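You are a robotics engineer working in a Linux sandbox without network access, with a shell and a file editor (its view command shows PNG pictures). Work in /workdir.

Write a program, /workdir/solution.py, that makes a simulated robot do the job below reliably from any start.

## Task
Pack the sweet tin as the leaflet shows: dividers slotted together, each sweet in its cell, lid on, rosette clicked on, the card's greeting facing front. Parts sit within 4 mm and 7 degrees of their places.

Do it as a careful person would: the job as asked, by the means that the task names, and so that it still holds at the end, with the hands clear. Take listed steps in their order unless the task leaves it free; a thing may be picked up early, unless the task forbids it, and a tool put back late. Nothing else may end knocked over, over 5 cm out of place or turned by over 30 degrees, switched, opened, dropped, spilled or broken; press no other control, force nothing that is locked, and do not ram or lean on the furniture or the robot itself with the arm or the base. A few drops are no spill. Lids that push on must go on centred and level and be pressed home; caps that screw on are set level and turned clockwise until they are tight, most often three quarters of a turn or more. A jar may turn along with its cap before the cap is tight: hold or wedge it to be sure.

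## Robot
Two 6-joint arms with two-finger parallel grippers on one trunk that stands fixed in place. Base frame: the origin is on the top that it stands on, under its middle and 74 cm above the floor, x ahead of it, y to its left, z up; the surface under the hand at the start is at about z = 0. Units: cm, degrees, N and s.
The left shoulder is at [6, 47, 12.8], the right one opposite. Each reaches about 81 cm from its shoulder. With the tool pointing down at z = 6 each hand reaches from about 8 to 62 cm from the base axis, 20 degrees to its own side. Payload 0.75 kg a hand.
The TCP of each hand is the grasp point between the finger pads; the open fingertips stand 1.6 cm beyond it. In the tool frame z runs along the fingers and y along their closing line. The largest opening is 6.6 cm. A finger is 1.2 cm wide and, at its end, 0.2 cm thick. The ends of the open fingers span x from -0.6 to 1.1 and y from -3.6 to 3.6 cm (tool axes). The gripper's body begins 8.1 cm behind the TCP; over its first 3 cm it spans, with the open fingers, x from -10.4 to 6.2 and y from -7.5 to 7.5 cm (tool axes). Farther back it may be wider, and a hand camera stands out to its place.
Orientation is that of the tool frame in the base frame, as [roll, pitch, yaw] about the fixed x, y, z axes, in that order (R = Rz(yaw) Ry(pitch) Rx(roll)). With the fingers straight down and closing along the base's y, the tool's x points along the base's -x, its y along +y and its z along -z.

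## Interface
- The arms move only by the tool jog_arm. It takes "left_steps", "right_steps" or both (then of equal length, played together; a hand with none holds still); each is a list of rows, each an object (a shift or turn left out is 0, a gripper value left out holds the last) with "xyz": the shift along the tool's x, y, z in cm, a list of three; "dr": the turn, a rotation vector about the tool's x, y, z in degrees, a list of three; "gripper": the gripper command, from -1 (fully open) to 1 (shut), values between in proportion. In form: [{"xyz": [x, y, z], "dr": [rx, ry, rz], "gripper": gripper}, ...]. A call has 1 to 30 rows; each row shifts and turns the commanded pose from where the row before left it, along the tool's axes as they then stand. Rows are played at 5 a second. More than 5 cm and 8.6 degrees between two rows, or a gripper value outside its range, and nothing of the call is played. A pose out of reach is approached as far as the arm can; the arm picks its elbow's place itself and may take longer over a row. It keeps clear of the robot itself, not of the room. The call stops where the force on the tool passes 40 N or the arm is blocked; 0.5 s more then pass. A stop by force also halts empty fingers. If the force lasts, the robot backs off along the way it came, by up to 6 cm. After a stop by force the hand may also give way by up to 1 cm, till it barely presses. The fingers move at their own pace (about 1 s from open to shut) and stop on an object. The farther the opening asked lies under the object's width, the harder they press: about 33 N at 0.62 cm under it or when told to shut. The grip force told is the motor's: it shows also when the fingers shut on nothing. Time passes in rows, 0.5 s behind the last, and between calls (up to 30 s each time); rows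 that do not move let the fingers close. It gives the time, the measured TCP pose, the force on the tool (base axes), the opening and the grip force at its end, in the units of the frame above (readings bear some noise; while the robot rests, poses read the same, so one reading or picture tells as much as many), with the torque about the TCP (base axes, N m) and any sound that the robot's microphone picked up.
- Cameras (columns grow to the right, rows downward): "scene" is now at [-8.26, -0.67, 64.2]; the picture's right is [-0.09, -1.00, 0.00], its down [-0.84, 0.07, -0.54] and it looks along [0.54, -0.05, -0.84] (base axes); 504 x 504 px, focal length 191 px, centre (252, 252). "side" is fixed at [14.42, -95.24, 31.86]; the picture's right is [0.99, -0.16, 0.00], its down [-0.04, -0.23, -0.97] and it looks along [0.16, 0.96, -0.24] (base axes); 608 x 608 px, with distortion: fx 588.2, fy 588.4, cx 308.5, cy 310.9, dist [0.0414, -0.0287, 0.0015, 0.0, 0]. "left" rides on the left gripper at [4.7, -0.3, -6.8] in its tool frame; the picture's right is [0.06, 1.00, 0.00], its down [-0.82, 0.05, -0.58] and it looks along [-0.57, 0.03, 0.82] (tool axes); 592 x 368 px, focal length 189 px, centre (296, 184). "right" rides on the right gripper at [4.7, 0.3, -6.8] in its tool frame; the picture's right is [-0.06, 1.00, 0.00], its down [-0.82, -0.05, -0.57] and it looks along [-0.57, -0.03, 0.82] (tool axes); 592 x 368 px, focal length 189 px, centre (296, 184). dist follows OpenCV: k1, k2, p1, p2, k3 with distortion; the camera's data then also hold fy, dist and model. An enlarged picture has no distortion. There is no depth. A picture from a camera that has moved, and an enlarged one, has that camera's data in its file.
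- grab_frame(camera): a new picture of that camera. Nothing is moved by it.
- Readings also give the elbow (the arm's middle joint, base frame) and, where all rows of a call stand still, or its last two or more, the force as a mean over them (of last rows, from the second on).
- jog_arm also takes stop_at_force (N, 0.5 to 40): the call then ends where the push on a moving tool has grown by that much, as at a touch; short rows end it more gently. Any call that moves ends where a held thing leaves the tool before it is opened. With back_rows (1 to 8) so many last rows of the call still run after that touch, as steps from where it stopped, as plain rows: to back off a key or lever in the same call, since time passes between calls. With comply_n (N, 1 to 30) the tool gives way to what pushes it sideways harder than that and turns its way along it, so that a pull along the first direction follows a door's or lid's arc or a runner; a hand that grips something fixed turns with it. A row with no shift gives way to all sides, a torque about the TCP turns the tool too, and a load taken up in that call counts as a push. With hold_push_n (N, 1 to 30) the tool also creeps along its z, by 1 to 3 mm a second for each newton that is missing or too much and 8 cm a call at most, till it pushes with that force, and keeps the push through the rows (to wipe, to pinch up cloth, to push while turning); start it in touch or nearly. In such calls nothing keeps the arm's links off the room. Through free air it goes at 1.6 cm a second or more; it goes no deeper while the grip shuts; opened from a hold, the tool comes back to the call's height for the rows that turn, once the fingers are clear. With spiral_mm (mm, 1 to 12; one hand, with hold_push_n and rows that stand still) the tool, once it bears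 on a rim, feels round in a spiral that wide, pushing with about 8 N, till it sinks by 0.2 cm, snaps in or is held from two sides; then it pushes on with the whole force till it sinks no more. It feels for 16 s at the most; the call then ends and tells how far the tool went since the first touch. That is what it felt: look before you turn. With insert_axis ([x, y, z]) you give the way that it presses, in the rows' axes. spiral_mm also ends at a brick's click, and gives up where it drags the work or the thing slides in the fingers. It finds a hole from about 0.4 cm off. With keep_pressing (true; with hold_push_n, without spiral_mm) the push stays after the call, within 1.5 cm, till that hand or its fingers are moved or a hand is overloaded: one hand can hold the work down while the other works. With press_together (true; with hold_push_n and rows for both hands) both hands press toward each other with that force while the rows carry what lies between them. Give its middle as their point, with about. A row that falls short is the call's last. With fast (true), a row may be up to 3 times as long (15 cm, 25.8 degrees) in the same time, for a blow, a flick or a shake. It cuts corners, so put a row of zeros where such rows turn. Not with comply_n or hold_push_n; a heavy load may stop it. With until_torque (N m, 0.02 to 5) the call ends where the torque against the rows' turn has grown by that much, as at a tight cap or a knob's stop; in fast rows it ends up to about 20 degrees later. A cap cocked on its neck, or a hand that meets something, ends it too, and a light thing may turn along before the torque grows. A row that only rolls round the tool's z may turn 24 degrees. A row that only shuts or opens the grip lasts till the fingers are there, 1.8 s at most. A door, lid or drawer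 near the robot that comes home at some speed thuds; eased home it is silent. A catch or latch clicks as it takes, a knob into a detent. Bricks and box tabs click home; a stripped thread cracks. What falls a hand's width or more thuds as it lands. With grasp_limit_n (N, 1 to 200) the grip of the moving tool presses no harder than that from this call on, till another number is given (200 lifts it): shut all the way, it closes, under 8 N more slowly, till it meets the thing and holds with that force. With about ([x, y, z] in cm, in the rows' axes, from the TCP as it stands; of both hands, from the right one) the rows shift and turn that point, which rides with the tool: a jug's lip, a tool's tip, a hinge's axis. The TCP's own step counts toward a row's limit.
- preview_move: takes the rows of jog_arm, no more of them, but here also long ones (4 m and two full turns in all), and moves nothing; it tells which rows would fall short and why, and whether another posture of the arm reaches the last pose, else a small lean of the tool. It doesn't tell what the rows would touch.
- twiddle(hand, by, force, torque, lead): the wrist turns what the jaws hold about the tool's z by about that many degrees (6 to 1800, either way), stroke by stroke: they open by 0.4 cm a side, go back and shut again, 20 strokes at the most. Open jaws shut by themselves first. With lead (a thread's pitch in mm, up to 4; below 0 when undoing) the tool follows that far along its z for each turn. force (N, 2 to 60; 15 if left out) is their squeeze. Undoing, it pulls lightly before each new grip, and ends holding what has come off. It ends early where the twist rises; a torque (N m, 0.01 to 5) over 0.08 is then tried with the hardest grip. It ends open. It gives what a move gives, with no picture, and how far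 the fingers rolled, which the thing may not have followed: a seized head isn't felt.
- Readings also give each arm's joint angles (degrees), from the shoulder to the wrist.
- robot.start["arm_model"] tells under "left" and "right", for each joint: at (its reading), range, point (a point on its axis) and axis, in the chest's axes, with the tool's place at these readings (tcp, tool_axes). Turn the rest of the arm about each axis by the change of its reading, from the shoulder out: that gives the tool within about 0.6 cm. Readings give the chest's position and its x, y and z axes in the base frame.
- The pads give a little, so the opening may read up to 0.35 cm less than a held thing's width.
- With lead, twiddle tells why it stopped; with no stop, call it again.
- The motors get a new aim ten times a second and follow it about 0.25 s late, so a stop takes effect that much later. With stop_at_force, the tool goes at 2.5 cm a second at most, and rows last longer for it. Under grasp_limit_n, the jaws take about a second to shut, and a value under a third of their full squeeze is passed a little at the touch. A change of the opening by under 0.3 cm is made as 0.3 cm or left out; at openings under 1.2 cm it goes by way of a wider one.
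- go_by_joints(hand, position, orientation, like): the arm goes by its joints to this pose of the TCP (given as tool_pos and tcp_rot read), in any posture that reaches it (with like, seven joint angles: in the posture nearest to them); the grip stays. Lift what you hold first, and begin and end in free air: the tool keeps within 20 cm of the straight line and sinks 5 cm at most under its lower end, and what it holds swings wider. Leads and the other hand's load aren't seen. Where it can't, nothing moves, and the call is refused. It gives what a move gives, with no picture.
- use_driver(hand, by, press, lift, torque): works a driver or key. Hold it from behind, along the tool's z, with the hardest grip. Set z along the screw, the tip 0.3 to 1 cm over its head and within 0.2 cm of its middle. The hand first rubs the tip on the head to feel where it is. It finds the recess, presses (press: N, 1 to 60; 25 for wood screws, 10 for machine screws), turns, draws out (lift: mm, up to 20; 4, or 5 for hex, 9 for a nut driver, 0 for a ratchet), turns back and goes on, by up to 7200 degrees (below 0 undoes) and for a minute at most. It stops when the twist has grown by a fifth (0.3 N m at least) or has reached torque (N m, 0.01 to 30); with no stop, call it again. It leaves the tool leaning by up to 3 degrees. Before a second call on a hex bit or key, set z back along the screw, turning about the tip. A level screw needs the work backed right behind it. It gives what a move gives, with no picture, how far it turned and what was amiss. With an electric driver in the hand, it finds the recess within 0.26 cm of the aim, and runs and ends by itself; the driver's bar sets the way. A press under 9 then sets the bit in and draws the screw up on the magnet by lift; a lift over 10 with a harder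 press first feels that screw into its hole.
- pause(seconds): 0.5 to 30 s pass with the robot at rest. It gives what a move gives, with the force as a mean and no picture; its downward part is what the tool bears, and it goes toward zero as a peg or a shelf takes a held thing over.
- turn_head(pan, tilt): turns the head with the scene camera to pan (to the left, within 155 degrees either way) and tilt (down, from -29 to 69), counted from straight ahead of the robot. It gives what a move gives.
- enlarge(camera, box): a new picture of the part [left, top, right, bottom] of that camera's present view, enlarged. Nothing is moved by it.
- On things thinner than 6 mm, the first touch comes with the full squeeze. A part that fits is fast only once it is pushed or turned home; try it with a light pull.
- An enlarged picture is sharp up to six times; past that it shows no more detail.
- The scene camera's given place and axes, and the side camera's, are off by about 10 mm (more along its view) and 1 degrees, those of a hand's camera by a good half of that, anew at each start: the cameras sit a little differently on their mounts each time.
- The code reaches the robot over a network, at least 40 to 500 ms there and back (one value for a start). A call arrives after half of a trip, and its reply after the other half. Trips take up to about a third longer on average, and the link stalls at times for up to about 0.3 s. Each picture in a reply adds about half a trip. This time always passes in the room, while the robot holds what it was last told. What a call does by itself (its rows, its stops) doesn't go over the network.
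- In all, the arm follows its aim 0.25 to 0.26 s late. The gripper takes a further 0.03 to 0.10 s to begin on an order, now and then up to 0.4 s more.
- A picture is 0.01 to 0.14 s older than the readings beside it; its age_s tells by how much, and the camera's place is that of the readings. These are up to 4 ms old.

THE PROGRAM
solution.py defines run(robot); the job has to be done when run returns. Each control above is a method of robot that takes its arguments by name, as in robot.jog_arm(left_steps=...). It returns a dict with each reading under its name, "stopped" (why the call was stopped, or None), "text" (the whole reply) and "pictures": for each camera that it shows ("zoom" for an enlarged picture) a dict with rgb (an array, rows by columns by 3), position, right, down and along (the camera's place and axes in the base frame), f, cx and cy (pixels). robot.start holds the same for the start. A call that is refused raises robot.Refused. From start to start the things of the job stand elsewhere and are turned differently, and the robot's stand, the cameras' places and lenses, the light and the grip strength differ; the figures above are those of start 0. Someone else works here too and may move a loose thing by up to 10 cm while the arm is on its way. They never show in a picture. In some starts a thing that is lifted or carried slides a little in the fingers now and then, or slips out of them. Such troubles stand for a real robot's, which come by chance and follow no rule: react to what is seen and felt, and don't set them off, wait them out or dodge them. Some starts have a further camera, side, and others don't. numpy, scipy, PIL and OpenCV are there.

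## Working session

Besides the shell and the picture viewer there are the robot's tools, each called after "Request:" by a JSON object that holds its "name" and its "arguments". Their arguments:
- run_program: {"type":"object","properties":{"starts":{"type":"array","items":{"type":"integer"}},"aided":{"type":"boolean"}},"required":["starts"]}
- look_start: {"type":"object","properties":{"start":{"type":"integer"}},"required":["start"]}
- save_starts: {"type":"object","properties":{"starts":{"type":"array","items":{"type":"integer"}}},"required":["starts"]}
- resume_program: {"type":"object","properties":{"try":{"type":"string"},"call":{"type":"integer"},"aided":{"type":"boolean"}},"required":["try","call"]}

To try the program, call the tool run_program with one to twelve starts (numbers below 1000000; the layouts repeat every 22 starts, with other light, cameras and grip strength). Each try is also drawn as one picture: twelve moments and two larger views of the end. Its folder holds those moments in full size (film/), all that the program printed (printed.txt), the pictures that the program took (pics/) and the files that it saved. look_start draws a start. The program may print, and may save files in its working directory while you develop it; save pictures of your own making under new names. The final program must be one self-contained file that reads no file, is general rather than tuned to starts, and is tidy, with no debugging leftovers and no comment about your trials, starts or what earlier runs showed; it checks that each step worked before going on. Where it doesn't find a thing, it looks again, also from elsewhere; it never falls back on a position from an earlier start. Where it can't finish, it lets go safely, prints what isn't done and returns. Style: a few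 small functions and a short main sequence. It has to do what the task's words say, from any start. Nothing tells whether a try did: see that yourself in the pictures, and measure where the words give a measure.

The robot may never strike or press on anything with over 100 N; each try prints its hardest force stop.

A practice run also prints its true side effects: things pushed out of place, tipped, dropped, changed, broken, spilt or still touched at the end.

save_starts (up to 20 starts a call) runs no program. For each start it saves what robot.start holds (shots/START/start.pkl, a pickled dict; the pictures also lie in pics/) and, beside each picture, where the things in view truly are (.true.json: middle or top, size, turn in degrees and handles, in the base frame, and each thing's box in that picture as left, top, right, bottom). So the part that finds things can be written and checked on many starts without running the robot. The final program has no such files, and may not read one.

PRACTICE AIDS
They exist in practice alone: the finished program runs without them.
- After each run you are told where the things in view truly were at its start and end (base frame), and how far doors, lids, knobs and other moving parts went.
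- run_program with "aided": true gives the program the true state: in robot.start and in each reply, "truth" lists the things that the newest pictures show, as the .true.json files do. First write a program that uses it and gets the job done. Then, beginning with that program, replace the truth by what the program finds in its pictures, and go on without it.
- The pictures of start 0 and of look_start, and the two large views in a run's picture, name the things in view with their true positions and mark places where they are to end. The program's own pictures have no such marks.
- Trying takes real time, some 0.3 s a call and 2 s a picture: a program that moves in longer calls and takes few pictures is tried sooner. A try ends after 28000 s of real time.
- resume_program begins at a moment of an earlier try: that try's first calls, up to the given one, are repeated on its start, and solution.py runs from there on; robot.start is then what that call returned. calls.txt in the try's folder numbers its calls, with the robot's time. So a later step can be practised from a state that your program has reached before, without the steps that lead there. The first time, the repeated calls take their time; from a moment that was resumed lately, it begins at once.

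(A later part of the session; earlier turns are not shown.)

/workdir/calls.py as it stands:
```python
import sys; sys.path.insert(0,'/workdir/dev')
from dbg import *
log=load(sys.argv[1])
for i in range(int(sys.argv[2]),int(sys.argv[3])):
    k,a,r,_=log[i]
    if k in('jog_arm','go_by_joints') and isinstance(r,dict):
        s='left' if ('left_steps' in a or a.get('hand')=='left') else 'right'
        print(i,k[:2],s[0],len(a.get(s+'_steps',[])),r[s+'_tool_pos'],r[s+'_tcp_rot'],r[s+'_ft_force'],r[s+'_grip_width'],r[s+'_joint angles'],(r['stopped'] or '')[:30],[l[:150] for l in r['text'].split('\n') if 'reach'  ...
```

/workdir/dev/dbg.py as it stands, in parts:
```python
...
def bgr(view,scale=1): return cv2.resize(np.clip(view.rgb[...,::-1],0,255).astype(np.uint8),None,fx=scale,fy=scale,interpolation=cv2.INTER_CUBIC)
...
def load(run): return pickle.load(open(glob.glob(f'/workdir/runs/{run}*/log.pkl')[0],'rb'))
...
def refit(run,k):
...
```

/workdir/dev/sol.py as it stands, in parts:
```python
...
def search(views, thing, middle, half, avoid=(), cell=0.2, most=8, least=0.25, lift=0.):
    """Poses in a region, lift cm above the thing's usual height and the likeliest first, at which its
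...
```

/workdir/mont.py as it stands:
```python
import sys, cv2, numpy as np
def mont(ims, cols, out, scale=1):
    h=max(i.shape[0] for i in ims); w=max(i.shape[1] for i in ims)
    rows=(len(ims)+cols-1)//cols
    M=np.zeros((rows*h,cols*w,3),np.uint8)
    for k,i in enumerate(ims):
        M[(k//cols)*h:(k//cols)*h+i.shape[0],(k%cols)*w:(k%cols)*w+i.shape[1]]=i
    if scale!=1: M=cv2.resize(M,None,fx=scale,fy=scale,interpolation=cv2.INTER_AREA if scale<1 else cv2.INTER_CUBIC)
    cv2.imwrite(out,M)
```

Request:
{"name": "run_program", "arguments": {"starts": [105,84,97,75,91,74,106,88]}}

```text
start 105: the program ran to its end; ended at 370 s after 253 calls; force stops 0; side effects: none; picture: runs/046_start105/film.png
truly, at the start (base frame, cm): sweet tin middle [37.8, -4.3, 2.3], turned -86.0 degrees; long divider middle [42.8, 25.5, 1.6], turned -90.0 degrees; long divider middle [46.3, 25.5, 1.6], turned -90.0 degrees; short divider middle [20.3, -28.0, 1.6], turned -90.0 degrees; short divider middle [23.7, -28.0, 1.6], turned -90.0 degrees; short divider middle [27.1, -28.0, 1.6], turned -90.0 degrees; carrot barfi middle [26.4, 37.6, 2.1], turned 96.0 degrees; pista peda middle [7.4, 30.3, 1.7], turned 103.0 degrees; coconut laddoo middle [21.8, 15.0, 2.1], turned 98.0 degrees; carrot barfi middle [9.3, 23.4, 1.7], turned -6.0 degrees; besan laddoo middle [19.5, 37.3, 2.1], turned -176.0 degrees; carrot barfi middle [35.8, 36.0, 2.1], turned 51.0 degrees; besan laddoo middle [22.5, 31.1, 2.1], turned 92.0 degrees; pista peda middle [28.7, 28.7, 2.1], turned 50.0 degrees; coconut laddoo middle [28.8, 15.0, 2.1], turned 4.0 degrees; besan laddoo middle [35.8, 29.0, 2.1], turned 98.0 degrees
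truly, at the end (base frame, cm): sweet tin middle [19.7, -1.8, 2.3], turned -91.0 degrees; long divider middle [42.8, 25.5, 1.6], turned -90.0 degrees; long divider middle [46.3, 25.5, 1.6], turned -90.0 degrees; short divider middle [20.3, -28.0, 1.6], turned -90.0 degrees; short divider middle [23.7, -28.0, 1.6], turned -90.0 degrees; short divider middle [27.1, -28.0, 1.6], turned -90.0 degrees; carrot barfi middle [26.4, 37.6, 2.1], turned 96.0 degrees; pista peda middle [7.4, 30.3, 1.7], turned 103.0 degrees; coconut laddoo middle [21.8, 15.0, 2.1], turned 98.0 degrees; carrot barfi middle [9.3, 23.4, 1.7], turned -6.0 degrees; besan laddoo middle [19.5, 37.3, 2.1], turned -176.0 degrees; carrot barfi middle [35.8, 36.0, 2.1], turned 51.0 degrees; besan laddoo middle [22.5, 31.1, 2.1], turned 92.0 degrees; pista peda middle [28.7, 28.7, 2.1], turned 50.0 degrees; coconut laddoo middle [28.8, 15.0, 2.1], turned 4.0 degrees; besan laddoo middle [35.8, 29.0, 2.1], turned 98.0 degrees
12  0.23  0.   -0.    0.  ]
inspect rosette 0.88 [0.82 0.9 ] [-0.01  0.12  0.23  0.   -0.    0.  ]
-------------------------------------------------------------------------------------------------------------------------------------------------------------------------------------------------------------------------------------------------------------------------------------------------------------------------------------------------------------------------------------------------------------------------------------------------------------------------------------------------------------------------------------------------------------------------------------------------------------------------------------------------------------------------------------------------------------------------------------------------------------------------------------------------------------------------------------------------------------------------------------------------------------------------------------------------------------------------------------------------------------------------------------------------------------------------------------------------------------------------------------------------------------------------------------------------------------------------------------------------------------------------------------------------------------------------------------------------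-----------------------------------------------------------------------------------------------------------------------------------------------------------------------------------------------------------------------------------------------------------------------------------------------------------------------------------------------------------------------------------------------------------------------------------------------------------------------------------------------------------------------------------------------------------------------------------------------------------------------------------------------------------------------------------------------------------------------------------------------------------------------------------------------------------------------------------------------------------------------------------------------------------------------------------------------------------------------------------------------------------------------------------------------------------------------------------------------------------------------------------------------

start 84: the program ran to its end; ended at 295 s after 205 calls; force stops 0; side effects: none; picture: runs/046_start84/film.png
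truly, at the start (base frame, cm): sweet tin middle [42.4, 1.3, 2.3], turned -90.0 degrees; long divider middle [38.5, 39.8, 1.6], turned 0.0 degrees; long divider middle [38.5, 43.3, 1.6], turned 0.0 degrees; short divider middle [25.3, -23.0, 1.6], turned -90.0 degrees; short divider middle [28.7, -23.0, 1.6], turned -90.0 degrees; short divider middle [32.1, -23.0, 1.6], turned -90.0 degrees; carrot barfi middle [11.6, 32.8, 1.7], turned 25.0 degrees; pista peda middle [19.3, 40.1, 1.7], turned -85.0 degrees; coconut laddoo middle [49.0, 18.8, 2.1], turned -172.0 degrees; carrot barfi middle [28.0, 25.8, 2.1], turned -78.0 degrees; besan laddoo middle [19.3, 24.2, 1.7], turned -109.0 degrees; carrot barfi middle [28.0, 32.8, 2.1], turned 141.0 degrees; besan laddoo middle [35.3, 21.3, 2.1], turned 52.0 degrees; pista peda middle [42.0, 25.8, 2.1], turned -31.0 degrees; coconut laddoo middle [49.0, 25.8, 2.1], turned 94.0 degrees; besan laddoo middle [35.0, 32.8, 2.1], turned -172.0 degrees
truly, at the end (base frame, cm): sweet tin middle [19.7, 0.8, 2.3], turned -89.0 degrees; long divider middle [38.5, 39.8, 1.6], turned 0.0 degrees; long divider middle [38.5, 43.3, 1.6], turned 0.0 degrees; short divider middle [25.3, -23.0, 1.6], turned -90.0 degrees; short divider middle [28.7, -23.0, 1.6], turned -90.0 degrees; short divider middle [32.1, -23.0, 1.6], turned -90.0 degrees; carrot barfi middle [11.6, 32.8, 1.7], turned 25.0 degrees; pista peda middle [19.3, 40.1, 1.7], turned -85.0 degrees; coconut laddoo middle [49.0, 18.8, 2.1], turned -172.0 degrees; carrot barfi middle [28.0, 25.8, 2.1], turned -78.0 degrees; besan laddoo middle [19.3, 24.2, 1.7], turned -109.0 degrees; carrot barfi middle [28.0, 32.8, 2.1], turned 141.0 degrees; besan laddoo middle [35.3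, 21.3, 2.1], turned 52.0 degrees; pista peda middle [42.0, 25.8, 2.1], turned -31.0 degrees; coconut laddoo middle [49.0, 25.8, 2.1], turned 94.0 degrees; besan laddoo middle [35.0, 32.8, 2.1], turned -172.0 degrees
03 -0.06 -0.   -0.    0.  ]
inspect rosette 0.84 [0.81 0.84] [ 0.07  0.03 -0.06 -0.   -0.    0.  ]
--------------------------------------------------------------------------------------------------------------------------------------------------------------------------------------------------------------------------------------------------------------------------------------------------------------------------------------------------------------------------------------------------------------------------------------------------------------------------------------------------------------------------------------------------------------------------------------------------------------------------------------------------------------------------------------------------------------------------------------------------------------------------------------------------------------------------------------------------------------------------------------------------------------------------------------------------------------------------------------------------------------------------------------------------------------------------------------------------------------------------------------------------------------------------------------------------------------------------------------------------------------------------------------------------------------------------------------------------------------------------------------------------------------------------------------------------------------------------------------------------------------------------------------------------------------------------------------------------------------------------------------------------------------------------------------------------------------------------------------------------------------------------------------------------------------------------------------------------------------------------------------------------------------------------------------------------------------------------------------------------------------------------------------------------------------------------------------------------------------------------------------------------------------------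----------------------------------------------------------------------------------------------------------------------------------------------------------------------------------------------------------------------------------------------------------------------------------------------------------------------------

start 97: the program ran to its end; ended at 367 s after 257 calls; force stops 0; side effects: none; picture: runs/046_start97/film.png
truly, at the start (base frame, cm): sweet tin middle [37.0, -2.7, 2.3], turned -89.0 degrees; long divider middle [42.8, 25.5, 1.6], turned -90.0 degrees; long divider middle [46.3, 25.5, 1.6], turned -90.0 degrees; short divider middle [20.3, -28.0, 1.6], turned -90.0 degrees; short divider middle [23.7, -28.0, 1.6], turned -90.0 degrees; short divider middle [27.1, -28.0, 1.6], turned -90.0 degrees; carrot barfi middle [9.8, 34.0, 1.7], turned -23.0 degrees; pista peda middle [28.7, 21.3, 2.1], turned -40.0 degrees; coconut laddoo middle [21.8, 15.0, 2.1], turned 98.0 degrees; carrot barfi middle [9.4, 21.4, 1.7], turned 88.0 degrees; besan laddoo middle [22.2, 27.6, 2.1], turned 7.0 degrees; carrot barfi middle [35.8, 36.0, 2.1], turned 51.0 degrees; besan laddoo middle [28.2, 36.4, 2.1], turned -22.0 degrees; pista peda middle [20.7, 36.7, 2.1], turned -27.0 degrees; coconut laddoo middle [28.8, 15.0, 2.1], turned 4.0 degrees; besan laddoo middle [35.8, 29.0, 2.1], turned 98.0 degrees
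truly, at the end (base frame, cm): sweet tin middle [20.5, -1.7, 2.3], turned -90.0 degrees; long divider middle [42.8, 25.5, 1.6], turned -90.0 degrees; long divider middle [46.3, 25.5, 1.6], turned -90.0 degrees; short divider middle [20.3, -28.0, 1.6], turned -90.0 degrees; short divider middle [23.7, -28.0, 1.6], turned -90.0 degrees; short divider middle [27.1, -28.0, 1.6], turned -90.0 degrees; carrot barfi middle [9.8, 34.0, 1.7], turned -23.0 degrees; pista peda middle [28.7, 21.3, 2.1], turned -40.0 degrees; coconut laddoo middle [21.8, 15.0, 2.1], turned 98.0 degrees; carrot barfi middle [9.4, 21.4, 1.7], turned 88.0 degrees; besan laddoo middle [22.2, 27.6, 2.1], turned 7.0 degrees; carrot barfi middle [35.8, 36.0, 2.1], turned 51.0 degrees; besan laddoo middle [28.2, 36.4, 2.1], turned -22.0 degrees; pista peda middle [20.7, 36.7, 2.1], turned -27.0 degrees; coconut laddoo middle [28.8, 15.0, 2.1], turned 4.0 degrees; besan laddoo middle [35.8, 29.0, 2.1], turned 98.0 degrees
04 -0.05 -0.   -0.    0.  ]
inspect rosette 0.93 [0.93 0.91] [ 0.   -0.04 -0.05 -0.   -0.    0.  ]
-------------------------------------------------------------------------------------------------------------------------------------------------------------------------------------------------------------------------------------------------------------------------------------------------------------------------------------------------------------------------------------------------------------------------------------------------------------------------------------------------------------------------------------------------------------------------------------------------------------------------------------------------------------------------------------------------------------------------------------------------------------------------------------------------------------------------------------------------------------------------------------------------------------------------------------------------------------------------------------------------------------------------------------------------------------------------------------------------------------------------------------------------------------------------------------------------------------------------------------------------------------------------------------------------------------------------------------------------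-----------------------------------------------------------------------------------------------------------------------------------------------------------------------------------------------------------------------------------------------------------------------------------------------------------------------------------------------------------------------------------------------------------------------------------------------------------------------------------------------------------------------------------------------------------------------------------------------------------------------------------------------------------------------------------------------------------------------------------------------------------------------------------------------------------------------------------------------------------------------------------------------------------------------------------------------------------------------------------------------------------------------------------------------------------------------------------------------------------------------------------------------

start 75: the program ran to its end; ended at 1017 s after 631 calls; force stops 0; side effects: none; picture: runs/046_start75/film.png
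truly, at the start (base frame, cm): sweet tin middle [37.0, -2.7, 2.3], turned -89.0 degrees; long divider middle [42.8, 25.5, 1.6], turned -90.0 degrees; long divider middle [46.3, 25.5, 1.6], turned -90.0 degrees; short divider middle [20.3, -28.0, 1.6], turned -90.0 degrees; short divider middle [23.7, -28.0, 1.6], turned -90.0 degrees; short divider middle [27.1, -28.0, 1.6], turned -90.0 degrees; carrot barfi middle [9.8, 34.0, 1.7], turned -23.0 degrees; pista peda middle [28.7, 21.3, 2.1], turned -40.0 degrees; coconut laddoo middle [21.8, 15.0, 2.1], turned 98.0 degrees; carrot barfi middle [9.4, 21.4, 1.7], turned 88.0 degrees; besan laddoo middle [22.2, 27.6, 2.1], turned 7.0 degrees; carrot barfi middle [35.8, 36.0, 2.1], turned 51.0 degrees; besan laddoo middle [28.2, 36.4, 2.1], turned -22.0 degrees; pista peda middle [20.7, 36.7, 2.1], turned -27.0 degrees; coconut laddoo middle [28.8, 15.0, 2.1], turned 4.0 degrees; besan laddoo middle [35.8, 29.0, 2.1], turned 98.0 degrees
truly, at the end (base frame, cm): sweet tin middle [18.6, -2.4, 2.3], turned -90.0 degrees; long divider middle [42.8, 25.5, 1.6], turned -90.0 degrees; long divider middle [46.3, 25.5, 1.6], turned -90.0 degrees; short divider middle [20.3, -28.0, 1.6], turned -90.0 degrees; short divider middle [23.7, -28.0, 1.6], turned -90.0 degrees; short divider middle [27.1, -28.0, 1.6], turned -90.0 degrees; carrot barfi middle [9.8, 34.0, 1.7], turned -23.0 degrees; pista peda middle [28.7, 21.3, 2.1], turned -40.0 degrees; coconut laddoo middle [21.8, 15.0, 2.1], turned 98.0 degrees; carrot barfi middle [9.4, 21.4, 1.7], turned 88.0 degrees; besan laddoo middle [22.2, 27.6, 2.1], turned 7.0 degrees; carrot barfi middle [35.8, 36.0, 2.1], turned 51.0 degrees; besan laddoo middle [28.2, 36.4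, 2.1], turned -22.0 degrees; pista peda middle [20.7, 36.7, 2.1], turned -27.0 degrees; coconut laddoo middle [28.8, 15.0, 2.1], turned 4.0 degrees; besan laddoo middle [35.8, 29.0, 2.1], turned 98.0 degrees
.01 -0.12  0.   -0.    0.  ]
inspect rosette 0.9 [0.92 0.86] [ 0.09 -0.01 -0.12  0.   -0.    0.  ]
----------------------------------------------------------------------------------------------------------------------------------------------------------------------------------------------------------------------------------------------------------------------------------------------------------------------------------------------------------------------------------------------------------------------------------------------------------------------------------------------------------------------------------------------------------------------------------------------------------------------------------------------------------------------------------------------------------------------------------------------------------------------------------------------------------------------------------------------------------------------------------------------------------------------------------------------------------------------------------------------------------------------------------------------------------------------------------------------------------------------------------------------------------------------------------------------------------------------------------------------------------------------------------------------------------------------------------------------------------------------------------------------------------------------------------------------------------------------------------------------------------------------------------------------------------------------------------------------------------------------------------------------------------------------------------------------------------------------------------------------------------------------------------------------------------------------------------------------------------------------------------------------------------------------------------------------------------------------------------------------------------------------------------------------------------------------------------------------------------------------------------------------------------------------------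--------------------------------------------------------------------------------------------------------------------------------------------------------------------------------------------------------------------------------------------------------------------------------------------------------------------

start 91: the program ran to its end; ended at 624 s after 477 calls; force stops 0; side effects: none; picture: runs/046_start91/film.png
truly, at the start (base frame, cm): sweet tin middle [40.2, 1.3, 2.3], turned 3.0 degrees; long divider middle [47.8, 30.5, 1.6], turned -90.0 degrees; long divider middle [51.3, 30.5, 1.6], turned -90.0 degrees; short divider middle [25.3, -23.0, 1.6], turned -90.0 degrees; short divider middle [28.7, -23.0, 1.6], turned -90.0 degrees; short divider middle [32.1, -23.0, 1.6], turned -90.0 degrees; carrot barfi middle [33.7, 39.1, 2.1], turned 152.0 degrees; pista peda middle [18.9, 41.8, 1.7], turned -71.0 degrees; coconut laddoo middle [26.8, 20.0, 2.1], turned 98.0 degrees; carrot barfi middle [12.7, 32.5, 1.7], turned -79.0 degrees; besan laddoo middle [19.0, 35.2, 1.7], turned 119.0 degrees; carrot barfi middle [40.8, 41.0, 2.1], turned 51.0 degrees; besan laddoo middle [32.8, 25.6, 2.1], turned 0.0 degrees; pista peda middle [16.8, 25.3, 1.7], turned 147.0 degrees; coconut laddoo middle [33.8, 20.0, 2.1], turned 4.0 degrees; besan laddoo middle [40.8, 34.0, 2.1], turned 98.0 degrees
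truly, at the end (base frame, cm): sweet tin middle [22.5, 2.3, 2.3], turned 1.0 degrees; long divider middle [47.8, 30.5, 1.6], turned -90.0 degrees; long divider middle [51.3, 30.5, 1.6], turned -90.0 degrees; short divider middle [25.3, -23.0, 1.6], turned -90.0 degrees; short divider middle [28.7, -23.0, 1.6], turned -90.0 degrees; short divider middle [32.1, -23.0, 1.6], turned -90.0 degrees; carrot barfi middle [33.7, 39.1, 2.1], turned 152.0 degrees; pista peda middle [18.9, 41.8, 1.7], turned -71.0 degrees; coconut laddoo middle [26.8, 20.0, 2.1], turned 98.0 degrees; carrot barfi middle [12.7, 32.5, 1.7], turned -79.0 degrees; besan laddoo middle [19.0, 35.2, 1.7], turned 119.0 degrees; carrot barfi middle [40.8, 41.0, 2.1], turned 51.0 degrees; besan laddoo middle [32.8, 25.6, 2.1], turned 0.0 degrees; pista peda middle [16.8, 25.3, 1.7], turned 147.0 degrees; coconut laddoo middle [33.8, 20.0, 2.1], turned 4.0 degrees; besan laddoo middle [40.8, 34.0, 2.1], turned 98.0 degrees
w0.00 n12 d [0. 0. 0. 0. 0. 0.]
TROUBLE no rosette is to be seen
Not done no rosette is to be seen
-------------------------------------------------------------------------------------------------------------------------------------------------------------------------------------------------------------------------------------------------------------------------------------------------------------------------------------------------------------------------------------------------------------------------------------------------------------------------------------------------------------------------------------------------------------------------------------------------------------------------------------------------------------------------------------------------------------------------------------------------------------------------------------------------------------------------------------------------------------------------------------------------------------------------------------------------------------------------------------------------------------------------------------------------------------------------------------------------------------------------------------------------------------------------------------------------------------------------------------------------------------------------------------------------------------------------------------------------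-----------------------------------------------------------------------------------------------------------------------------------------------------------------------------------------------------------------------------------------------------------------------------------------------------------------------------------------------------------------------------------------------------------------------------------------------------------------------------------------------------------------------------------------------------------------------------------------------------------------------------------------------------------------------------------------------------------------------------------------------------------------------------------------------------------------------------------------------------------------------------------------------------------------------------------------------------------------------------------------------------------------------------------------------------------------------------------------------------------------------------------------------

start 74: the program ran to its end; ended at 267 s after 171 calls; force stops 0; side effects: none; picture: runs/046_start74/film.png
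truly, at the start (base frame, cm): sweet tin middle [42.7, 1.1, 2.3], turned -91.0 degrees; long divider middle [47.8, 30.5, 1.6], turned -90.0 degrees; long divider middle [51.3, 30.5, 1.6], turned -90.0 degrees; short divider middle [25.3, -23.0, 1.6], turned -90.0 degrees; short divider middle [28.7, -23.0, 1.6], turned -90.0 degrees; short divider middle [32.1, -23.0, 1.6], turned -90.0 degrees; carrot barfi middle [29.3, 40.6, 2.1], turned -20.0 degrees; pista peda middle [24.7, 29.8, 2.1], turned -33.0 degrees; coconut laddoo middle [26.8, 20.0, 2.1], turned 98.0 degrees; carrot barfi middle [12.1, 35.4, 1.7], turned -92.0 degrees; besan laddoo middle [14.5, 26.8, 1.7], turned 36.0 degrees; carrot barfi middle [40.8, 41.0, 2.1], turned 51.0 degrees; besan laddoo middle [33.8, 34.0, 2.1], turned 145.0 degrees; pista peda middle [33.8, 27.0, 2.1], turned -121.0 degrees; coconut laddoo middle [33.8, 20.0, 2.1], turned 4.0 degrees; besan laddoo middle [40.8, 34.0, 2.1], turned 98.0 degrees
truly, at the end (base frame, cm): sweet tin middle [19.9, -0.5, 2.3], turned -89.0 degrees; long divider middle [47.8, 30.5, 1.6], turned -90.0 degrees; long divider middle [51.3, 30.5, 1.6], turned -90.0 degrees; short divider middle [25.3, -23.0, 1.6], turned -90.0 degrees; short divider middle [28.7, -23.0, 1.6], turned -90.0 degrees; short divider middle [32.1, -23.0, 1.6], turned -90.0 degrees; carrot barfi middle [29.3, 40.6, 2.1], turned -20.0 degrees; pista peda middle [24.7, 29.8, 2.1], turned -33.0 degrees; coconut laddoo middle [26.8, 20.0, 2.1], turned 98.0 degrees; carrot barfi middle [12.1, 35.4, 1.7], turned -92.0 degrees; besan laddoo middle [14.5, 26.8, 1.7], turned 36.0 degrees; carrot barfi middle [40.8, 41.0, 2.1], turned 51.0 degrees; besan laddoo middle [33.8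, 34.0, 2.1], turned 145.0 degrees; pista peda middle [33.8, 27.0, 2.1], turned -121.0 degrees; coconut laddoo middle [33.8, 20.0, 2.1], turned 4.0 degrees; besan laddoo middle [40.8, 34.0, 2.1], turned 98.0 degrees
.04 -0.13 -0.   -0.    0.  ]
inspect rosette 0.9 [0.86 0.9 ] [ 0.04 -0.04 -0.13 -0.   -0.    0.  ]
---------------------------------------------------------------------------------------------------------------------------------------------------------------------------------------------------------------------------------------------------------------------------------------------------------------------------------------------------------------------------------------------------------------------------------------------------------------------------------------------------------------------------------------------------------------------------------------------------------------------------------------------------------------------------------------------------------------------------------------------------------------------------------------------------------------------------------------------------------------------------------------------------------------------------------------------------------------------------------------------------------------------------------------------------------------------------------------------------------------------------------------------------------------------------------------------------------------------------------------------------------------------------------------------------------------------------------------------------------------------------------------------------------------------------------------------------------------------------------------------------------------------------------------------------------------------------------------------------------------------------------------------------------------------------------------------------------------------------------------------------------------------------------------------------------------------------------------------------------------------------------------------------------------------------------------------------------------------------------------------------------------------------------------------------------------------------------------------------------------------------------------------------------------------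---------------------------------------------------------------------------------------------------------------------------------------------------------------------------------------------------------------------------------------------------------------------------------------------------------------------------

start 106: the program ran to its end; ended at 276 s after 182 calls; force stops 0; side effects: none; picture: runs/046_start106/film.png
truly, at the start (base frame, cm): sweet tin middle [42.4, 1.3, 2.3], turned -90.0 degrees; long divider middle [38.5, 39.8, 1.6], turned 0.0 degrees; long divider middle [38.5, 43.3, 1.6], turned 0.0 degrees; short divider middle [25.3, -23.0, 1.6], turned -90.0 degrees; short divider middle [28.7, -23.0, 1.6], turned -90.0 degrees; short divider middle [32.1, -23.0, 1.6], turned -90.0 degrees; carrot barfi middle [11.6, 32.8, 1.7], turned 25.0 degrees; pista peda middle [19.3, 40.1, 1.7], turned -85.0 degrees; coconut laddoo middle [49.0, 18.8, 2.1], turned -172.0 degrees; carrot barfi middle [28.0, 25.8, 2.1], turned -78.0 degrees; besan laddoo middle [19.3, 24.2, 1.7], turned -109.0 degrees; carrot barfi middle [28.0, 32.8, 2.1], turned 141.0 degrees; besan laddoo middle [35.3, 21.3, 2.1], turned 52.0 degrees; pista peda middle [42.0, 25.8, 2.1], turned -31.0 degrees; coconut laddoo middle [49.0, 25.8, 2.1], turned 94.0 degrees; besan laddoo middle [35.0, 32.8, 2.1], turned -172.0 degrees
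truly, at the end (base frame, cm): sweet tin middle [19.6, -0.5, 2.3], turned -91.0 degrees; long divider middle [38.5, 39.8, 1.6], turned 0.0 degrees; long divider middle [38.5, 43.3, 1.6], turned 0.0 degrees; short divider middle [25.3, -23.0, 1.6], turned -90.0 degrees; short divider middle [28.7, -23.0, 1.6], turned -90.0 degrees; short divider middle [32.1, -23.0, 1.6], turned -90.0 degrees; carrot barfi middle [11.6, 32.8, 1.7], turned 25.0 degrees; pista peda middle [19.3, 40.1, 1.7], turned -85.0 degrees; coconut laddoo middle [49.0, 18.8, 2.1], turned -172.0 degrees; carrot barfi middle [28.0, 25.8, 2.1], turned -78.0 degrees; besan laddoo middle [19.3, 24.2, 1.7], turned -109.0 degrees; carrot barfi middle [28.0, 32.8, 2.1], turned 141.0 degrees; besan laddoo middle [35.3, 21.3, 2.1], turned 52.0 degrees; pista peda middle [42.0, 25.8, 2.1], turned -31.0 degrees; coconut laddoo middle [49.0, 25.8, 2.1], turned 94.0 degrees; besan laddoo middle [35.0, 32.8, 2.1], turned -172.0 degrees
.02 -0.15  0.   -0.    0.  ]
inspect rosette 0.9 [0.87 0.9 ] [ 0.08  0.02 -0.15  0.   -0.    0.  ]
-------------------------------------------------------------------------------------------------------------------------------------------------------------------------------------------------------------------------------------------------------------------------------------------------------------------------------------------------------------------------------------------------------------------------------------------------------------------------------------------------------------------------------------------------------------------------------------------------------------------------------------------------------------------------------------------------------------------------------------------------------------------------------------------------------------------------------------------------------------------------------------------------------------------------------------------------------------------------------------------------------------------------------------------------------------------------------------------------------------------------------------------------------------------------------------------------------------------------------------------------------------------------------------------------------------------------------------------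-----------------------------------------------------------------------------------------------------------------------------------------------------------------------------------------------------------------------------------------------------------------------------------------------------------------------------------------------------------------------------------------------------------------------------------------------------------------------------------------------------------------------------------------------------------------------------------------------------------------------------------------------------------------------------------------------------------------------------------------------------------------------------------------------------------------------------------------------------------------------------------------------------------------------------------------------------------------------------------------------------------------------------------------------------------------------------------------------------------------------------------------------------

start 88: the program ran to its end; ended at 305 s after 176 calls; force stops 0; side effects: none; picture: runs/046_start88/film.png
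truly, at the start (base frame, cm): sweet tin middle [37.6, -2.7, 2.3], turned -90.0 degrees; long divider middle [42.8, 25.5, 1.6], turned -90.0 degrees; long divider middle [46.3, 25.5, 1.6], turned -90.0 degrees; short divider middle [20.2, -27.5, 1.6], turned -90.0 degrees; short divider middle [23.6, -27.6, 1.6], turned -90.0 degrees; short divider middle [27.0, -27.6, 1.6], turned -90.0 degrees; carrot barfi middle [28.3, 31.4, 2.1], turned 180.0 degrees; pista peda middle [8.5, 23.3, 1.7], turned 55.0 degrees; coconut laddoo middle [21.8, 15.0, 2.1], turned 98.0 degrees; carrot barfi middle [15.1, 19.5, 1.7], turned -160.0 degrees; besan laddoo middle [11.7, 30.7, 1.7], turned 67.0 degrees; carrot barfi middle [35.8, 36.0, 2.1], turned 51.0 degrees; besan laddoo middle [29.1, 22.8, 2.1], turned 87.0 degrees; pista peda middle [21.4, 27.7, 2.1], turned 114.0 degrees; coconut laddoo middle [28.8, 15.0, 2.1], turned 4.0 degrees; besan laddoo middle [35.8, 29.0, 2.1], turned 98.0 degrees
truly, at the end (base frame, cm): sweet tin middle [21.0, -1.9, 2.3], turned -91.0 degrees; long divider middle [42.8, 25.5, 1.6], turned -90.0 degrees; long divider middle [46.3, 25.5, 1.6], turned -90.0 degrees; short divider middle [20.2, -27.5, 1.6], turned -90.0 degrees; short divider middle [23.6, -27.6, 1.6], turned -90.0 degrees; short divider middle [27.0, -27.6, 1.6], turned -90.0 degrees; carrot barfi middle [28.3, 31.4, 2.1], turned 180.0 degrees; pista peda middle [8.5, 23.3, 1.7], turned 55.0 degrees; coconut laddoo middle [21.8, 15.0, 2.1], turned 98.0 degrees; carrot barfi middle [15.1, 19.5, 1.7], turned -160.0 degrees; besan laddoo middle [11.7, 30.7, 1.7], turned 67.0 degrees; carrot barfi middle [35.8, 36.0, 2.1], turned 51.0 degrees; besan laddoo middle [29.1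, 22.8, 2.1], turned 87.0 degrees; pista peda middle [21.4, 27.7, 2.1], turned 114.0 degrees; coconut laddoo middle [28.8, 15.0, 2.1], turned 4.0 degrees; besan laddoo middle [35.8, 29.0, 2.1], turned 98.0 degrees
.06 -0.09  0.   -0.    0.  ]
inspect rosette 0.9 [0.9  0.88] [ 0.02  0.06 -0.09  0.   -0.    0.  ]
-----------------------------------------------------------------------------------------------------------------------------------------------------------------------------------------------------------------------------------------------------------------------------------------------------------------------------------------------------------------------------------------------------------------------------------------------------------------------------------------------------------------------------------------------------------------------------------------------------------------------------------------------------------------------------------------------------------------------------------------------------------------------------------------------------------------------------------------------------------------------------------------------------------------------------------------------------------------------------------------------------------------------------------------------------------------------------------------------------------------------------------------------------------------------------------------------------------------------------------------------------------------------------------------------------------------------------------------------------------------------------------------------------------------------------------------------------------------------------------------------------------------------------------------------------------------------------------------------------------------------------------------------------------------------------------------------------------------------------------------------------------------------------------------------------------------------------------------------------------------------------------------------------------------------------------------------------------------------------------------------------------------------------------------------------------------------------------------------------------------------------------------------------------------------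-------------------------------------------------------------------------------------------------------------------------------------------------------------------------------------------------------------------------------------------------------------------------------------------------------------------------
```

```bash
cd /workdir; for n in 105 84 97 75 91 74 106 88; do echo == $n; grep 'pressed 28' runs/046_start$n/printed.txt;  sed -n '/MODE/,$p' runs/046_start$n/printed.txt | grep '^MODE\|^down\|^pressed\|^inspect\|TROUBLE\|INJECT\|^plan' | cut -c1-110 | sed 's/  */ /g' | uniq | head -40; done
```

```text
== 105
pressed 28 [-0.23  0.15  0.06  0.56  1.75 -0.47] 
MODE 1
plan rosette right 1.81 [ 26.89 -41.96 0.08 0. 0. 15. ] [20.25 -0.36 6.6 0. 0. 74.32] [ 0.
down [ 0.07 -0.13 0.68 -0.16 -0.38 0.07] [1.5, 1.2, 2.7]
pressed 5 [ 0.24 -0.15 0.64 -0.07 -0.88 0.04] 
down [ 0.13 0.08 0.52 0.24 -0.18 0.11] [-0.6, -0.1, 0.8]
pressed 5 [ 0.24 0.06 0.49 0.13 -0.58 0.08] 
down [ 0.01 0.02 0.69 -0.05 -0.52 -0.13] [1.9, 4.5, 1.9]
pressed 5 [ 0.14 0.03 -0. -0.08 -1.32 -0.14] 
pressed 11 [ 0.17 0.02 -0.01 -0.1 -1.92 -0.18] 
pressed 17 [ 0.34 -0. -0.07 -0.23 -3.01 -0.16] 
inspect rosette 0.88 [0.82 0.9 ] [-0.01 0.12 0.23 0. -0. 0. ]
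== 84
pressed 28 [-0.31  0.17 -0.15  0.75  2.23  0.01] 
MODE 1
plan rosette right 1.81 [ 31.01 -38.95 0.14 -0. 0. 15. ] [19.83 0.65 6.6 0. 0. 75.57] [ 0.
down [ 0.08 0.03 0.67 -0.01 -0.35 0.06] [0.3, 5.6, 6.8]
pressed 5 [ 0.09 0.03 0.66 -0.11 -0.45 0.05] 
down [-0.01 -0.04 0.63 0.03 -0.41 0.13] [1.0, 2.1, 0.2]
pressed 5 [ 0.14 0.02 -0.08 0.19 -1.22 0.12] snap
inspect rosette 0.84 [0.81 0.84] [ 0.07 0.03 -0.06 -0. -0. 0. ]
== 97
pressed 28 [-0.37  0.24 -0.38  1.17  2.06 -0.3 ] 
MODE 2
plan rosette right 1.81 [ 26.02 -42.63 0.04 0. 0. 15. ] [20. -0.66 6.6 0. 0. 75.79] [ 0.
INJECT drop [ 2.49 -2.74 8.73 0.1 -0.21 164.83]
TROUBLE injected drop
plan rosette left 87.18 [ 17.21 -3.35 4.96 0. 0. -75. ] [ 19.98 -0.52 6.6 0. 0. -74.12
down [ 0.1 0.05 0.59 0.01 -0.4 0. ] [1.5, -5.2, 4.3]
pressed 5 [ 0.2 0.02 0.1 0. -0.9 -0.01] 
pressed 11 [ 0.54 -0.03 -0.27 0.09 -2.11 -0.05] snap
inspect rosette 0.93 [0.93 0.91] [ 0. -0.04 -0.05 -0. -0. 0. ]
== 75
pressed 28 [-0.37  0.19 -0.27  0.72  1.94  0.2 ] 
MODE 2
plan rosette right 1.82 [ 27.71 -43.53 -0.08 0. 0. 15. ] [20. -2.13 6.6 0. 0. 74.91] [ 0.
INJECT drop [ -0.11 4.06 8.01 -0.89 0.55 165.4 ]
TROUBLE injected drop
plan rosette left 94.28 [ 23.9 -2.08 4.87 0. 0. -75. ] [ 20.01 -1.97 6.6 0. 0. -75.17
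TROUBLE the rosette is not between the fingers
plan rosette right 95.28 [23.88 -2.09 4.85 0. -0. 75. ] [20. -1.96 6.6 0. 0. 74.83] [ 0. -0. 
TROUBLE the rosette is not between the fingers
plan rosette right 95.58 [23.84 -2.14 4.85 0. -0. 45. ] [19.97 -2.02 6.6 0. 0. 74.87] [ 0. -0. 
TROUBLE the rosette is not between the fingers
plan rosette left 95.31 [ 23.85 -2.15 4.85 0. 0. -45. ] [ 19.97 -2.02 6.6 0. 0. -75.11
TROUBLE the rosette is not between the fingers
plan rosette left 94.24 [ 23.84 -2.14 4.87 0. 0. -105. ] [ 19.98 -2.02 6.6 0. 0. 
TROUBLE the rosette is not between the fingers
plan rosette right 97.29 [ 23.82 -2.13 4.83 0. -0. 105. ] [19.98 -2.02 6.6 0. 0. 74.89] [ 0
TROUBLE the rosette is not between the fingers
plan rosette right 96.99 [23.85 -2.17 4.83 0. 0. 15. ] [19.98 -2.02 6.6 0. 0. 74.88] [ 0. -0. 
down [ 0.01 -0.05 0.36 0.07 -0.31 0.01] [-0.3, -0.9, -0.9]
pressed 5 [ 0.1 0.02 -0.07 -0.06 -0.93 0.15] snap
inspect rosette 0.9 [0.92 0.86] [ 0.09 -0.01 -0.12 0. -0. 0. ]
== 91
pressed 28 [ 0.12  0.64 -0.38  2.97 -0.98 -0.22] 
MODE 2
plan rosette right 1.82 [ 31.09 -38.43 0.01 0. 0. 15. ] [21.99 2.34 6.6 0. 0. 76.48] [ 0.
INJECT drop [ 0.01 2.85 9.04 -0. -0.23 75.2 ]
TROUBLE injected drop
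TROUBLE no rosette is to be seen
== 74
pressed 28 [-0.34  0.13 -0.19  0.78  2.38  0.13] 
MODE 0
plan rosette right 1.82 [ 31.39 -38.45 0.12 0. 0. 15. ] [20.21 -0.32 6.6 0. 0. 75.11] [ 0.
down [ 0.03 -0. 0.27 0.01 -0.09 -0.03] [1.1, -0.1, -0.5]
pressed 5 [ 0.07 0.01 -0.04 0. -0.69 0.02] snap
inspect rosette 0.9 [0.86 0.9 ] [ 0.04 -0.04 -0.13 -0. -0. 0. ]
== 106
pressed 28 [-0.35  0.16 -0.21  0.87  2.69 -0.1 ] 
MODE 0
plan rosette right 1.82 [ 32.82 -37.63 0.01 0. 0. 15. ] [20.12 0.27 6.6 0. 0. 75.63] [ 0.
down [ 0. -0.05 0.33 -0.03 -0.12 0.12] [0.1, 1.1, -1.1]
pressed 5 [ 0.08 -0.03 -0.03 0.04 -0.73 0.09] snap
inspect rosette 0.9 [0.87 0.9 ] [ 0.08 0.02 -0.15 0. -0. 0. ]
== 88
pressed 28 [-0.26  0.09  0.05  0.66  1.96 -0.02] 
MODE 1
plan rosette right 1.82 [ 25.26 -43.69 0.1 0. -0. 15. ] [19.92 -2.53 6.6 0. 0. 74.55] [ 0.
down [ 0.25 -0.13 0.35 -0.23 -0.36 0.07] [3.6, 9.0, 0.8]
pressed 5 [ 0.31 -0.14 -0.14 -0.24 -1.06 0.06] snap
inspect rosette 0.9 [0.9 0.88] [ 0.02 0.06 -0.09 0. -0. 0. ]
```

```bash
cd /workdir && python calls.py 046_start105 232 252 | cut -c1-190; python - <<'E'
import sys; sys.path.insert(0,'dev')
from dbg import *
log=load('046_start105')
print([(i,l[2].get('heard')) for i,l in enumerate(log) if l[2].get('heard')])
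E
sed -n '/pressed 17/,$p' runs/046_start105/printed.txt | cut -c1-120 | head -5; ls runs/046_start91/pics | tail -3
```

```text
232 jo r 5 [19.68, -0.78, 9.71] [-177.0, 0.8, -104.6] [0.0, -1.8, -1.5] 3.04 [74.7, 26.7, 0.0, 77.4, -3.1, 75.1, 0.1]  []
233 jo r 5 [19.8, -0.76, 9.67] [-177.0, 1.0, -104.6] [1.7, 3.5, -0.9] 3.04 [74.6, 26.7, 0.0, 77.4, -3.1, 75.0, 0.0]  []
234 jo r 5 [19.79, -0.65, 9.78] [-177.1, 1.1, -104.7] [0.1, 1.8, -0.5] 3.04 [74.6, 26.7, 0.0, 77.1, -3.0, 75.0, 0.0]  []
237 jo r 6 [19.69, -0.76, 9.32] [-177.0, 1.4, -104.7] [1.9, 4.5, 1.9] 3.04 [74.7, 26.6, 0.0, 78.3, -3.1, 73.7, 0.3]  []
238 jo r 15 [19.69, -0.66, 8.64] [-177.0, 2.2, -104.6] [0.0, 0.9, 9.1] 3.04 [74.7, 26.6, 0.0, 79.7, -3.1, 71.6, 0.3]  []
239 go r 0 [19.69, -0.67, 8.64] [-177.0, 2.2, -104.6] [0.3, -1.1, 0.1] 3.04 [74.7, 26.6, 0.0, 79.7, -3.1, 71.6, 0.3]  []
240 jo r 15 [19.69, -0.67, 8.63] [-177.0, 2.8, -104.6] [-0.9, -3.0, 13.5] 3.04 [74.7, 26.1, 0.0, 80.4, -3.1, 70.7, 0.3]  []
241 go r 0 [19.69, -0.67, 8.64] [-177.0, 2.8, -104.6] [-0.3, -1.4, 0.3] 3.04 [74.7, 26.1, 0.0, 80.4, -3.2, 70.7, 0.3]  []
242 jo r 15 [19.73, -0.55, 8.6] [-177.0, 3.9, -104.5] [-2.3, -7.4, 20.6] 3.04 [74.7, 25.7, 0.0, 81.3, -3.2, 69.1, 0.4]  []
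243 go r 0 [19.73, -0.55, 8.6] [-176.9, 3.9, -104.5] [0.4, -0.4, 2.4] 3.04 [74.8, 25.7, 0.0, 81.3, -3.2, 69.1, 0.4]  []
244 jo r 2 [19.72, -0.55, 8.62] [-176.9, 3.9, -104.5] [1.1, -1.1, -1.2] 4.22 [74.8, 25.7, 0.0, 81.3, -3.2, 69.2, 0.4]  []
245 jo r 10 [19.77, -0.48, 12.63] [-176.8, 4.3, -104.7] [0.3, 3.5, 0.2] 4.22 [74.8, 23.7, 0.0, 76.7, -3.2, 75.4, 0.3]  []
246 jo r 2 [19.76, -0.5, 12.63] [-176.8, 4.3, -104.7] [1.4, 2.6, 1.0] 0.0 [74.8, 23.7, 0.0, 76.7, -3.2, 75.4, 0.3]  []
247 jo r 6 [19.64, -0.82, 11.33] [-177.1, 1.4, -105.1] [-0.9, -2.2, -2.0] 0.0 [74.7, 25.5, 0.0, 76.1, -2.9, 77.0, 0.4]  []
248 jo r 15 [19.71, -0.57, 9.97] [-177.2, 3.8, -104.9] [-4.1, -8.5, 32.2] 0.0 [74.7, 25.0, 0.0, 79.7, -2.9, 71.6, 0.4]  []
249 go r 0 [19.7, -0.56, 9.97] [-177.2, 3.8, -104.8] [0.8, 2.1, -1.2] 0.0 [74.7, 25.0, 0.0, 79.7, -2.9, 71.6, 0.4]  []
250 jo r 10 [19.8, -0.46, 14.04] [-177.3, 4.2, -105.2] [1.0, 8.1, 3.4] 0.0 [74.6, 23.4, 0.0, 74.4, -2.8, 78.1, 0.3]  []
[(248, 'snap')]
pressed 17 [ 0.34 -0.   -0.07 -0.23 -3.01 -0.16] 
  #34 closed tin q0.78 w0.68 n184 d [-0.18  0.26 -0.22  0.59 -0.37  0.01]
  #35 rosette q0.88 w0.82 n270 d [-0.01  0.12  0.23  0.   -0.    0.  ]
inspect rosette 0.88 [0.82 0.9 ] [-0.01  0.12  0.23  0.   -0.    0.  ]
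------------------------------------------------------------------------------------------------------------------------
511_right.png
514_right.json
514_right.png
```

View /workdir/runs/046_start91/film.png

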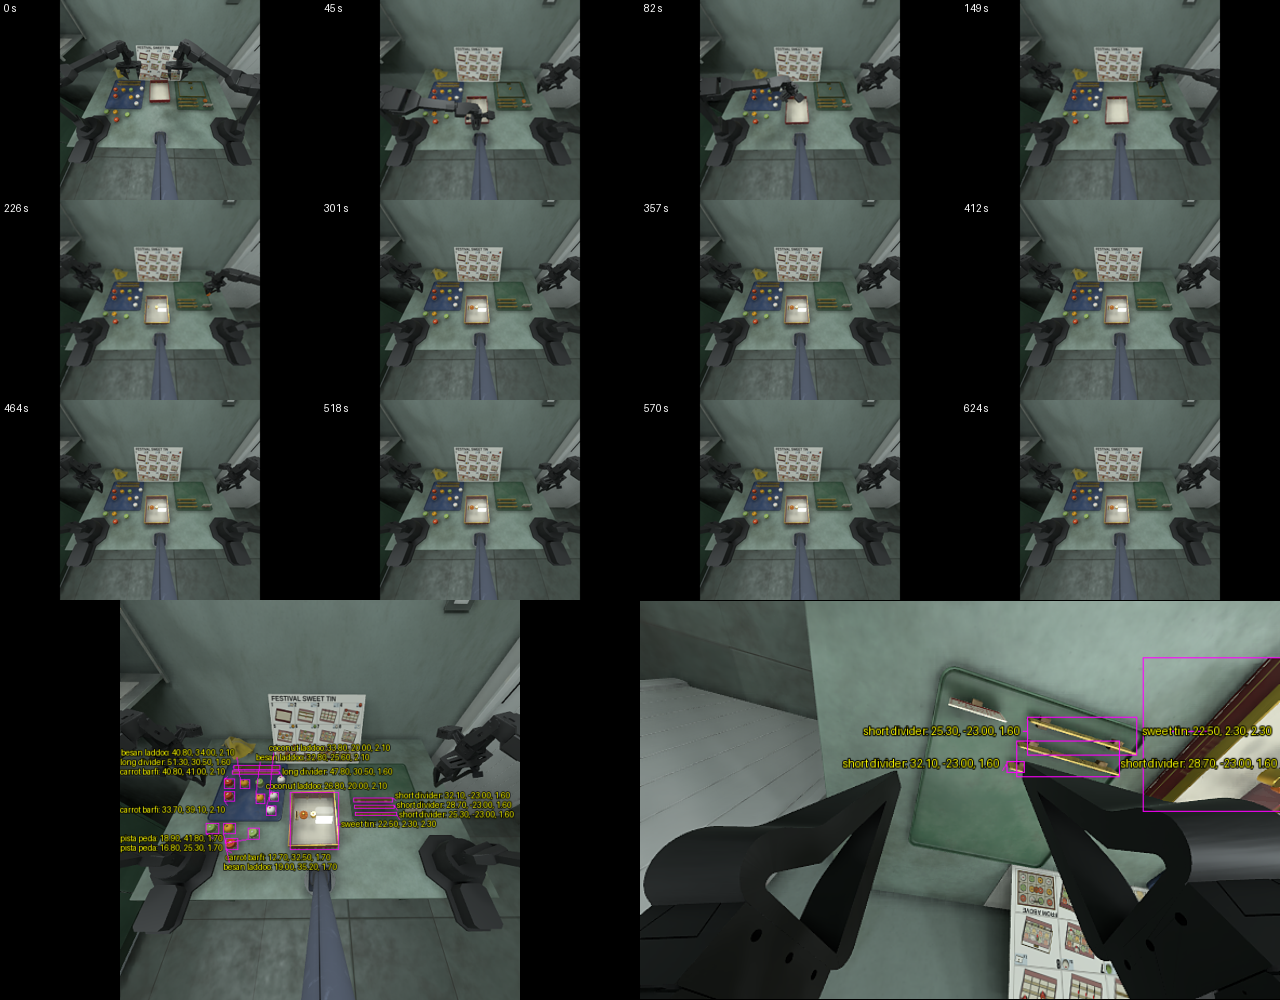

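```bash
cd /workdir && sed -n '/INJECT/,$p' runs/046_start91/printed.txt | cut -c1-120 | head -40; cat > t8.py <<'E'
import sys; sys.path.insert(0,'dev')
from dbg import *
import re
L=[l for l in open('runs/046_start91/printed.txt')]
k=[int(re.search(r'#(\d+)',l).group(1)) for l in L if 'closed tin' in l][-1]
print(k)
V=refit('046_start91',k)[0]
cv2.imwrite('v/a.png',bgr(V[0],1.5))
E
python t8.py
```

```text
INJECT drop [ 0.01  2.85  9.04 -0.   -0.23 75.2 ]
TROUBLE injected drop
  #14 closed tin q0.90 w0.86 n540 d [0.34 0.29 0.22 0.01 0.4  1.5 ]
tin [21.91  2.57  0.    0.    0.    1.5 ] berth [22.   2.6  0.   0.   0.   0. ]
  #15 scene rosette q0.95 n87 [32.13 25.9   1.57 -0.  ]
  #16 scene rosette q0.94 n63 [40.31 34.51  1.34 -0.  ]
  #17 scene rosette q0.95 n58 [18.25 35.41  1.22 -0.  ]
  #18 scene rosette q0.75 n64 [40.79 41.97  1.18  0.  ]
  #19 scene rosette q0.69 n72 [33.55 39.98  1.22  0.  ]
  #20 scene rosette q0.72 n39 [12.32 33.21  0.71 -0.  ]
  #21 scene rosette q0.93 n59 [18.27 35.43  1.18 -0.  ]
  #23 scene rosette q0.74 n39 [12.35 33.25  0.63 -0.  ]
  #25 scene rosette q0.92 n88 [32.12 25.9   1.58 -0.  ]
  #26 scene rosette q0.91 n63 [40.32 34.52  1.33 -0.  ]
  #27 scene rosette q0.93 n59 [18.24 35.4   1.24 -0.  ]
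  #28 scene rosette q0.73 n73 [33.53 39.99  1.24  0.  ]
  #29 scene rosette q0.69 n39 [12.31 33.21  0.71 -0.  ]
  #30 scene rosette q0.78 n65 [40.87 42.03  1.09  0.  ]
  #31 scene rosette q0.93 n59 [18.25 35.41  1.22 -0.  ]
  #35 scene rosette q0.92 n88 [32.12 25.9   1.58 -0.  ]
  #36 scene rosette q0.91 n63 [40.32 34.52  1.33 -0.  ]
  #37 scene rosette q0.93 n59 [18.24 35.4   1.24 -0.  ]
  #38 scene rosette q0.73 n73 [33.53 39.99  1.24  0.  ]
  #39 scene rosette q0.69 n39 [12.31 33.21  0.71 -0.  ]
  #40 scene rosette q0.78 n65 [40.87 42.03  1.09  0.  ]
  #41 scene rosette q0.93 n59 [18.25 35.41  1.22 -0.  ]
  #45 rosette q0.94 w0.90 n113 d [ 0.14  0.06  1.63 -0.   -0.    0.  ]
  #46 rosette q0.87 w0.75 n24 d [ 0.03 -0.12  0.41 -0.   -0.    0.  ]
  #47 rosette q1.00 w0.78 n16 d [ 0.44  0.34  0.32  0.   -0.   -0.  ]
  #48 rosette q0.00 w0.00 n0 d [0. 0. 0. 0. 0. 0.]
  #49 rosette q0.65 w0.47 n37 d [-0.05  0.41  0.01 -0.    0.   -0.  ]
  #50 rosette q0.62 w0.40 n29 d [-0.24 -0.1   0.44 -0.    0.    0.  ]
  #51 rosette q0.00 w0.00 n11 d [0. 0. 0. 0. 0. 0.]
  #52 rosette q0.23 w0.14 n47 d [ 0.12  0.45  0.31 -0.   -0.   -0.  ]
  #53 rosette q0.00 w0.00 n38 d [0. 0. 0. 0. 0. 0.]
  #54 rosette q0.00 w0.00 n39 d [0. 0. 0. 0. 0. 0.]
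  #55 rosette q0.50 w0.41 n68 d [ 0.31 -0.02 -1.54  0.   -0.    0.  ]
  #56 scene rosette q0.66 n118 [21.98  6.33  4.91  0.  ]
  #57 rosette q0.88 w0.70 n17 d [ 0.33  0.75 -0.34  0.    0.    0.  ]
  #58 rosette q0.68 w0.45 n34 d [ 0.24  0.87 -0.84 -0.    0.   -0.  ]
320
```

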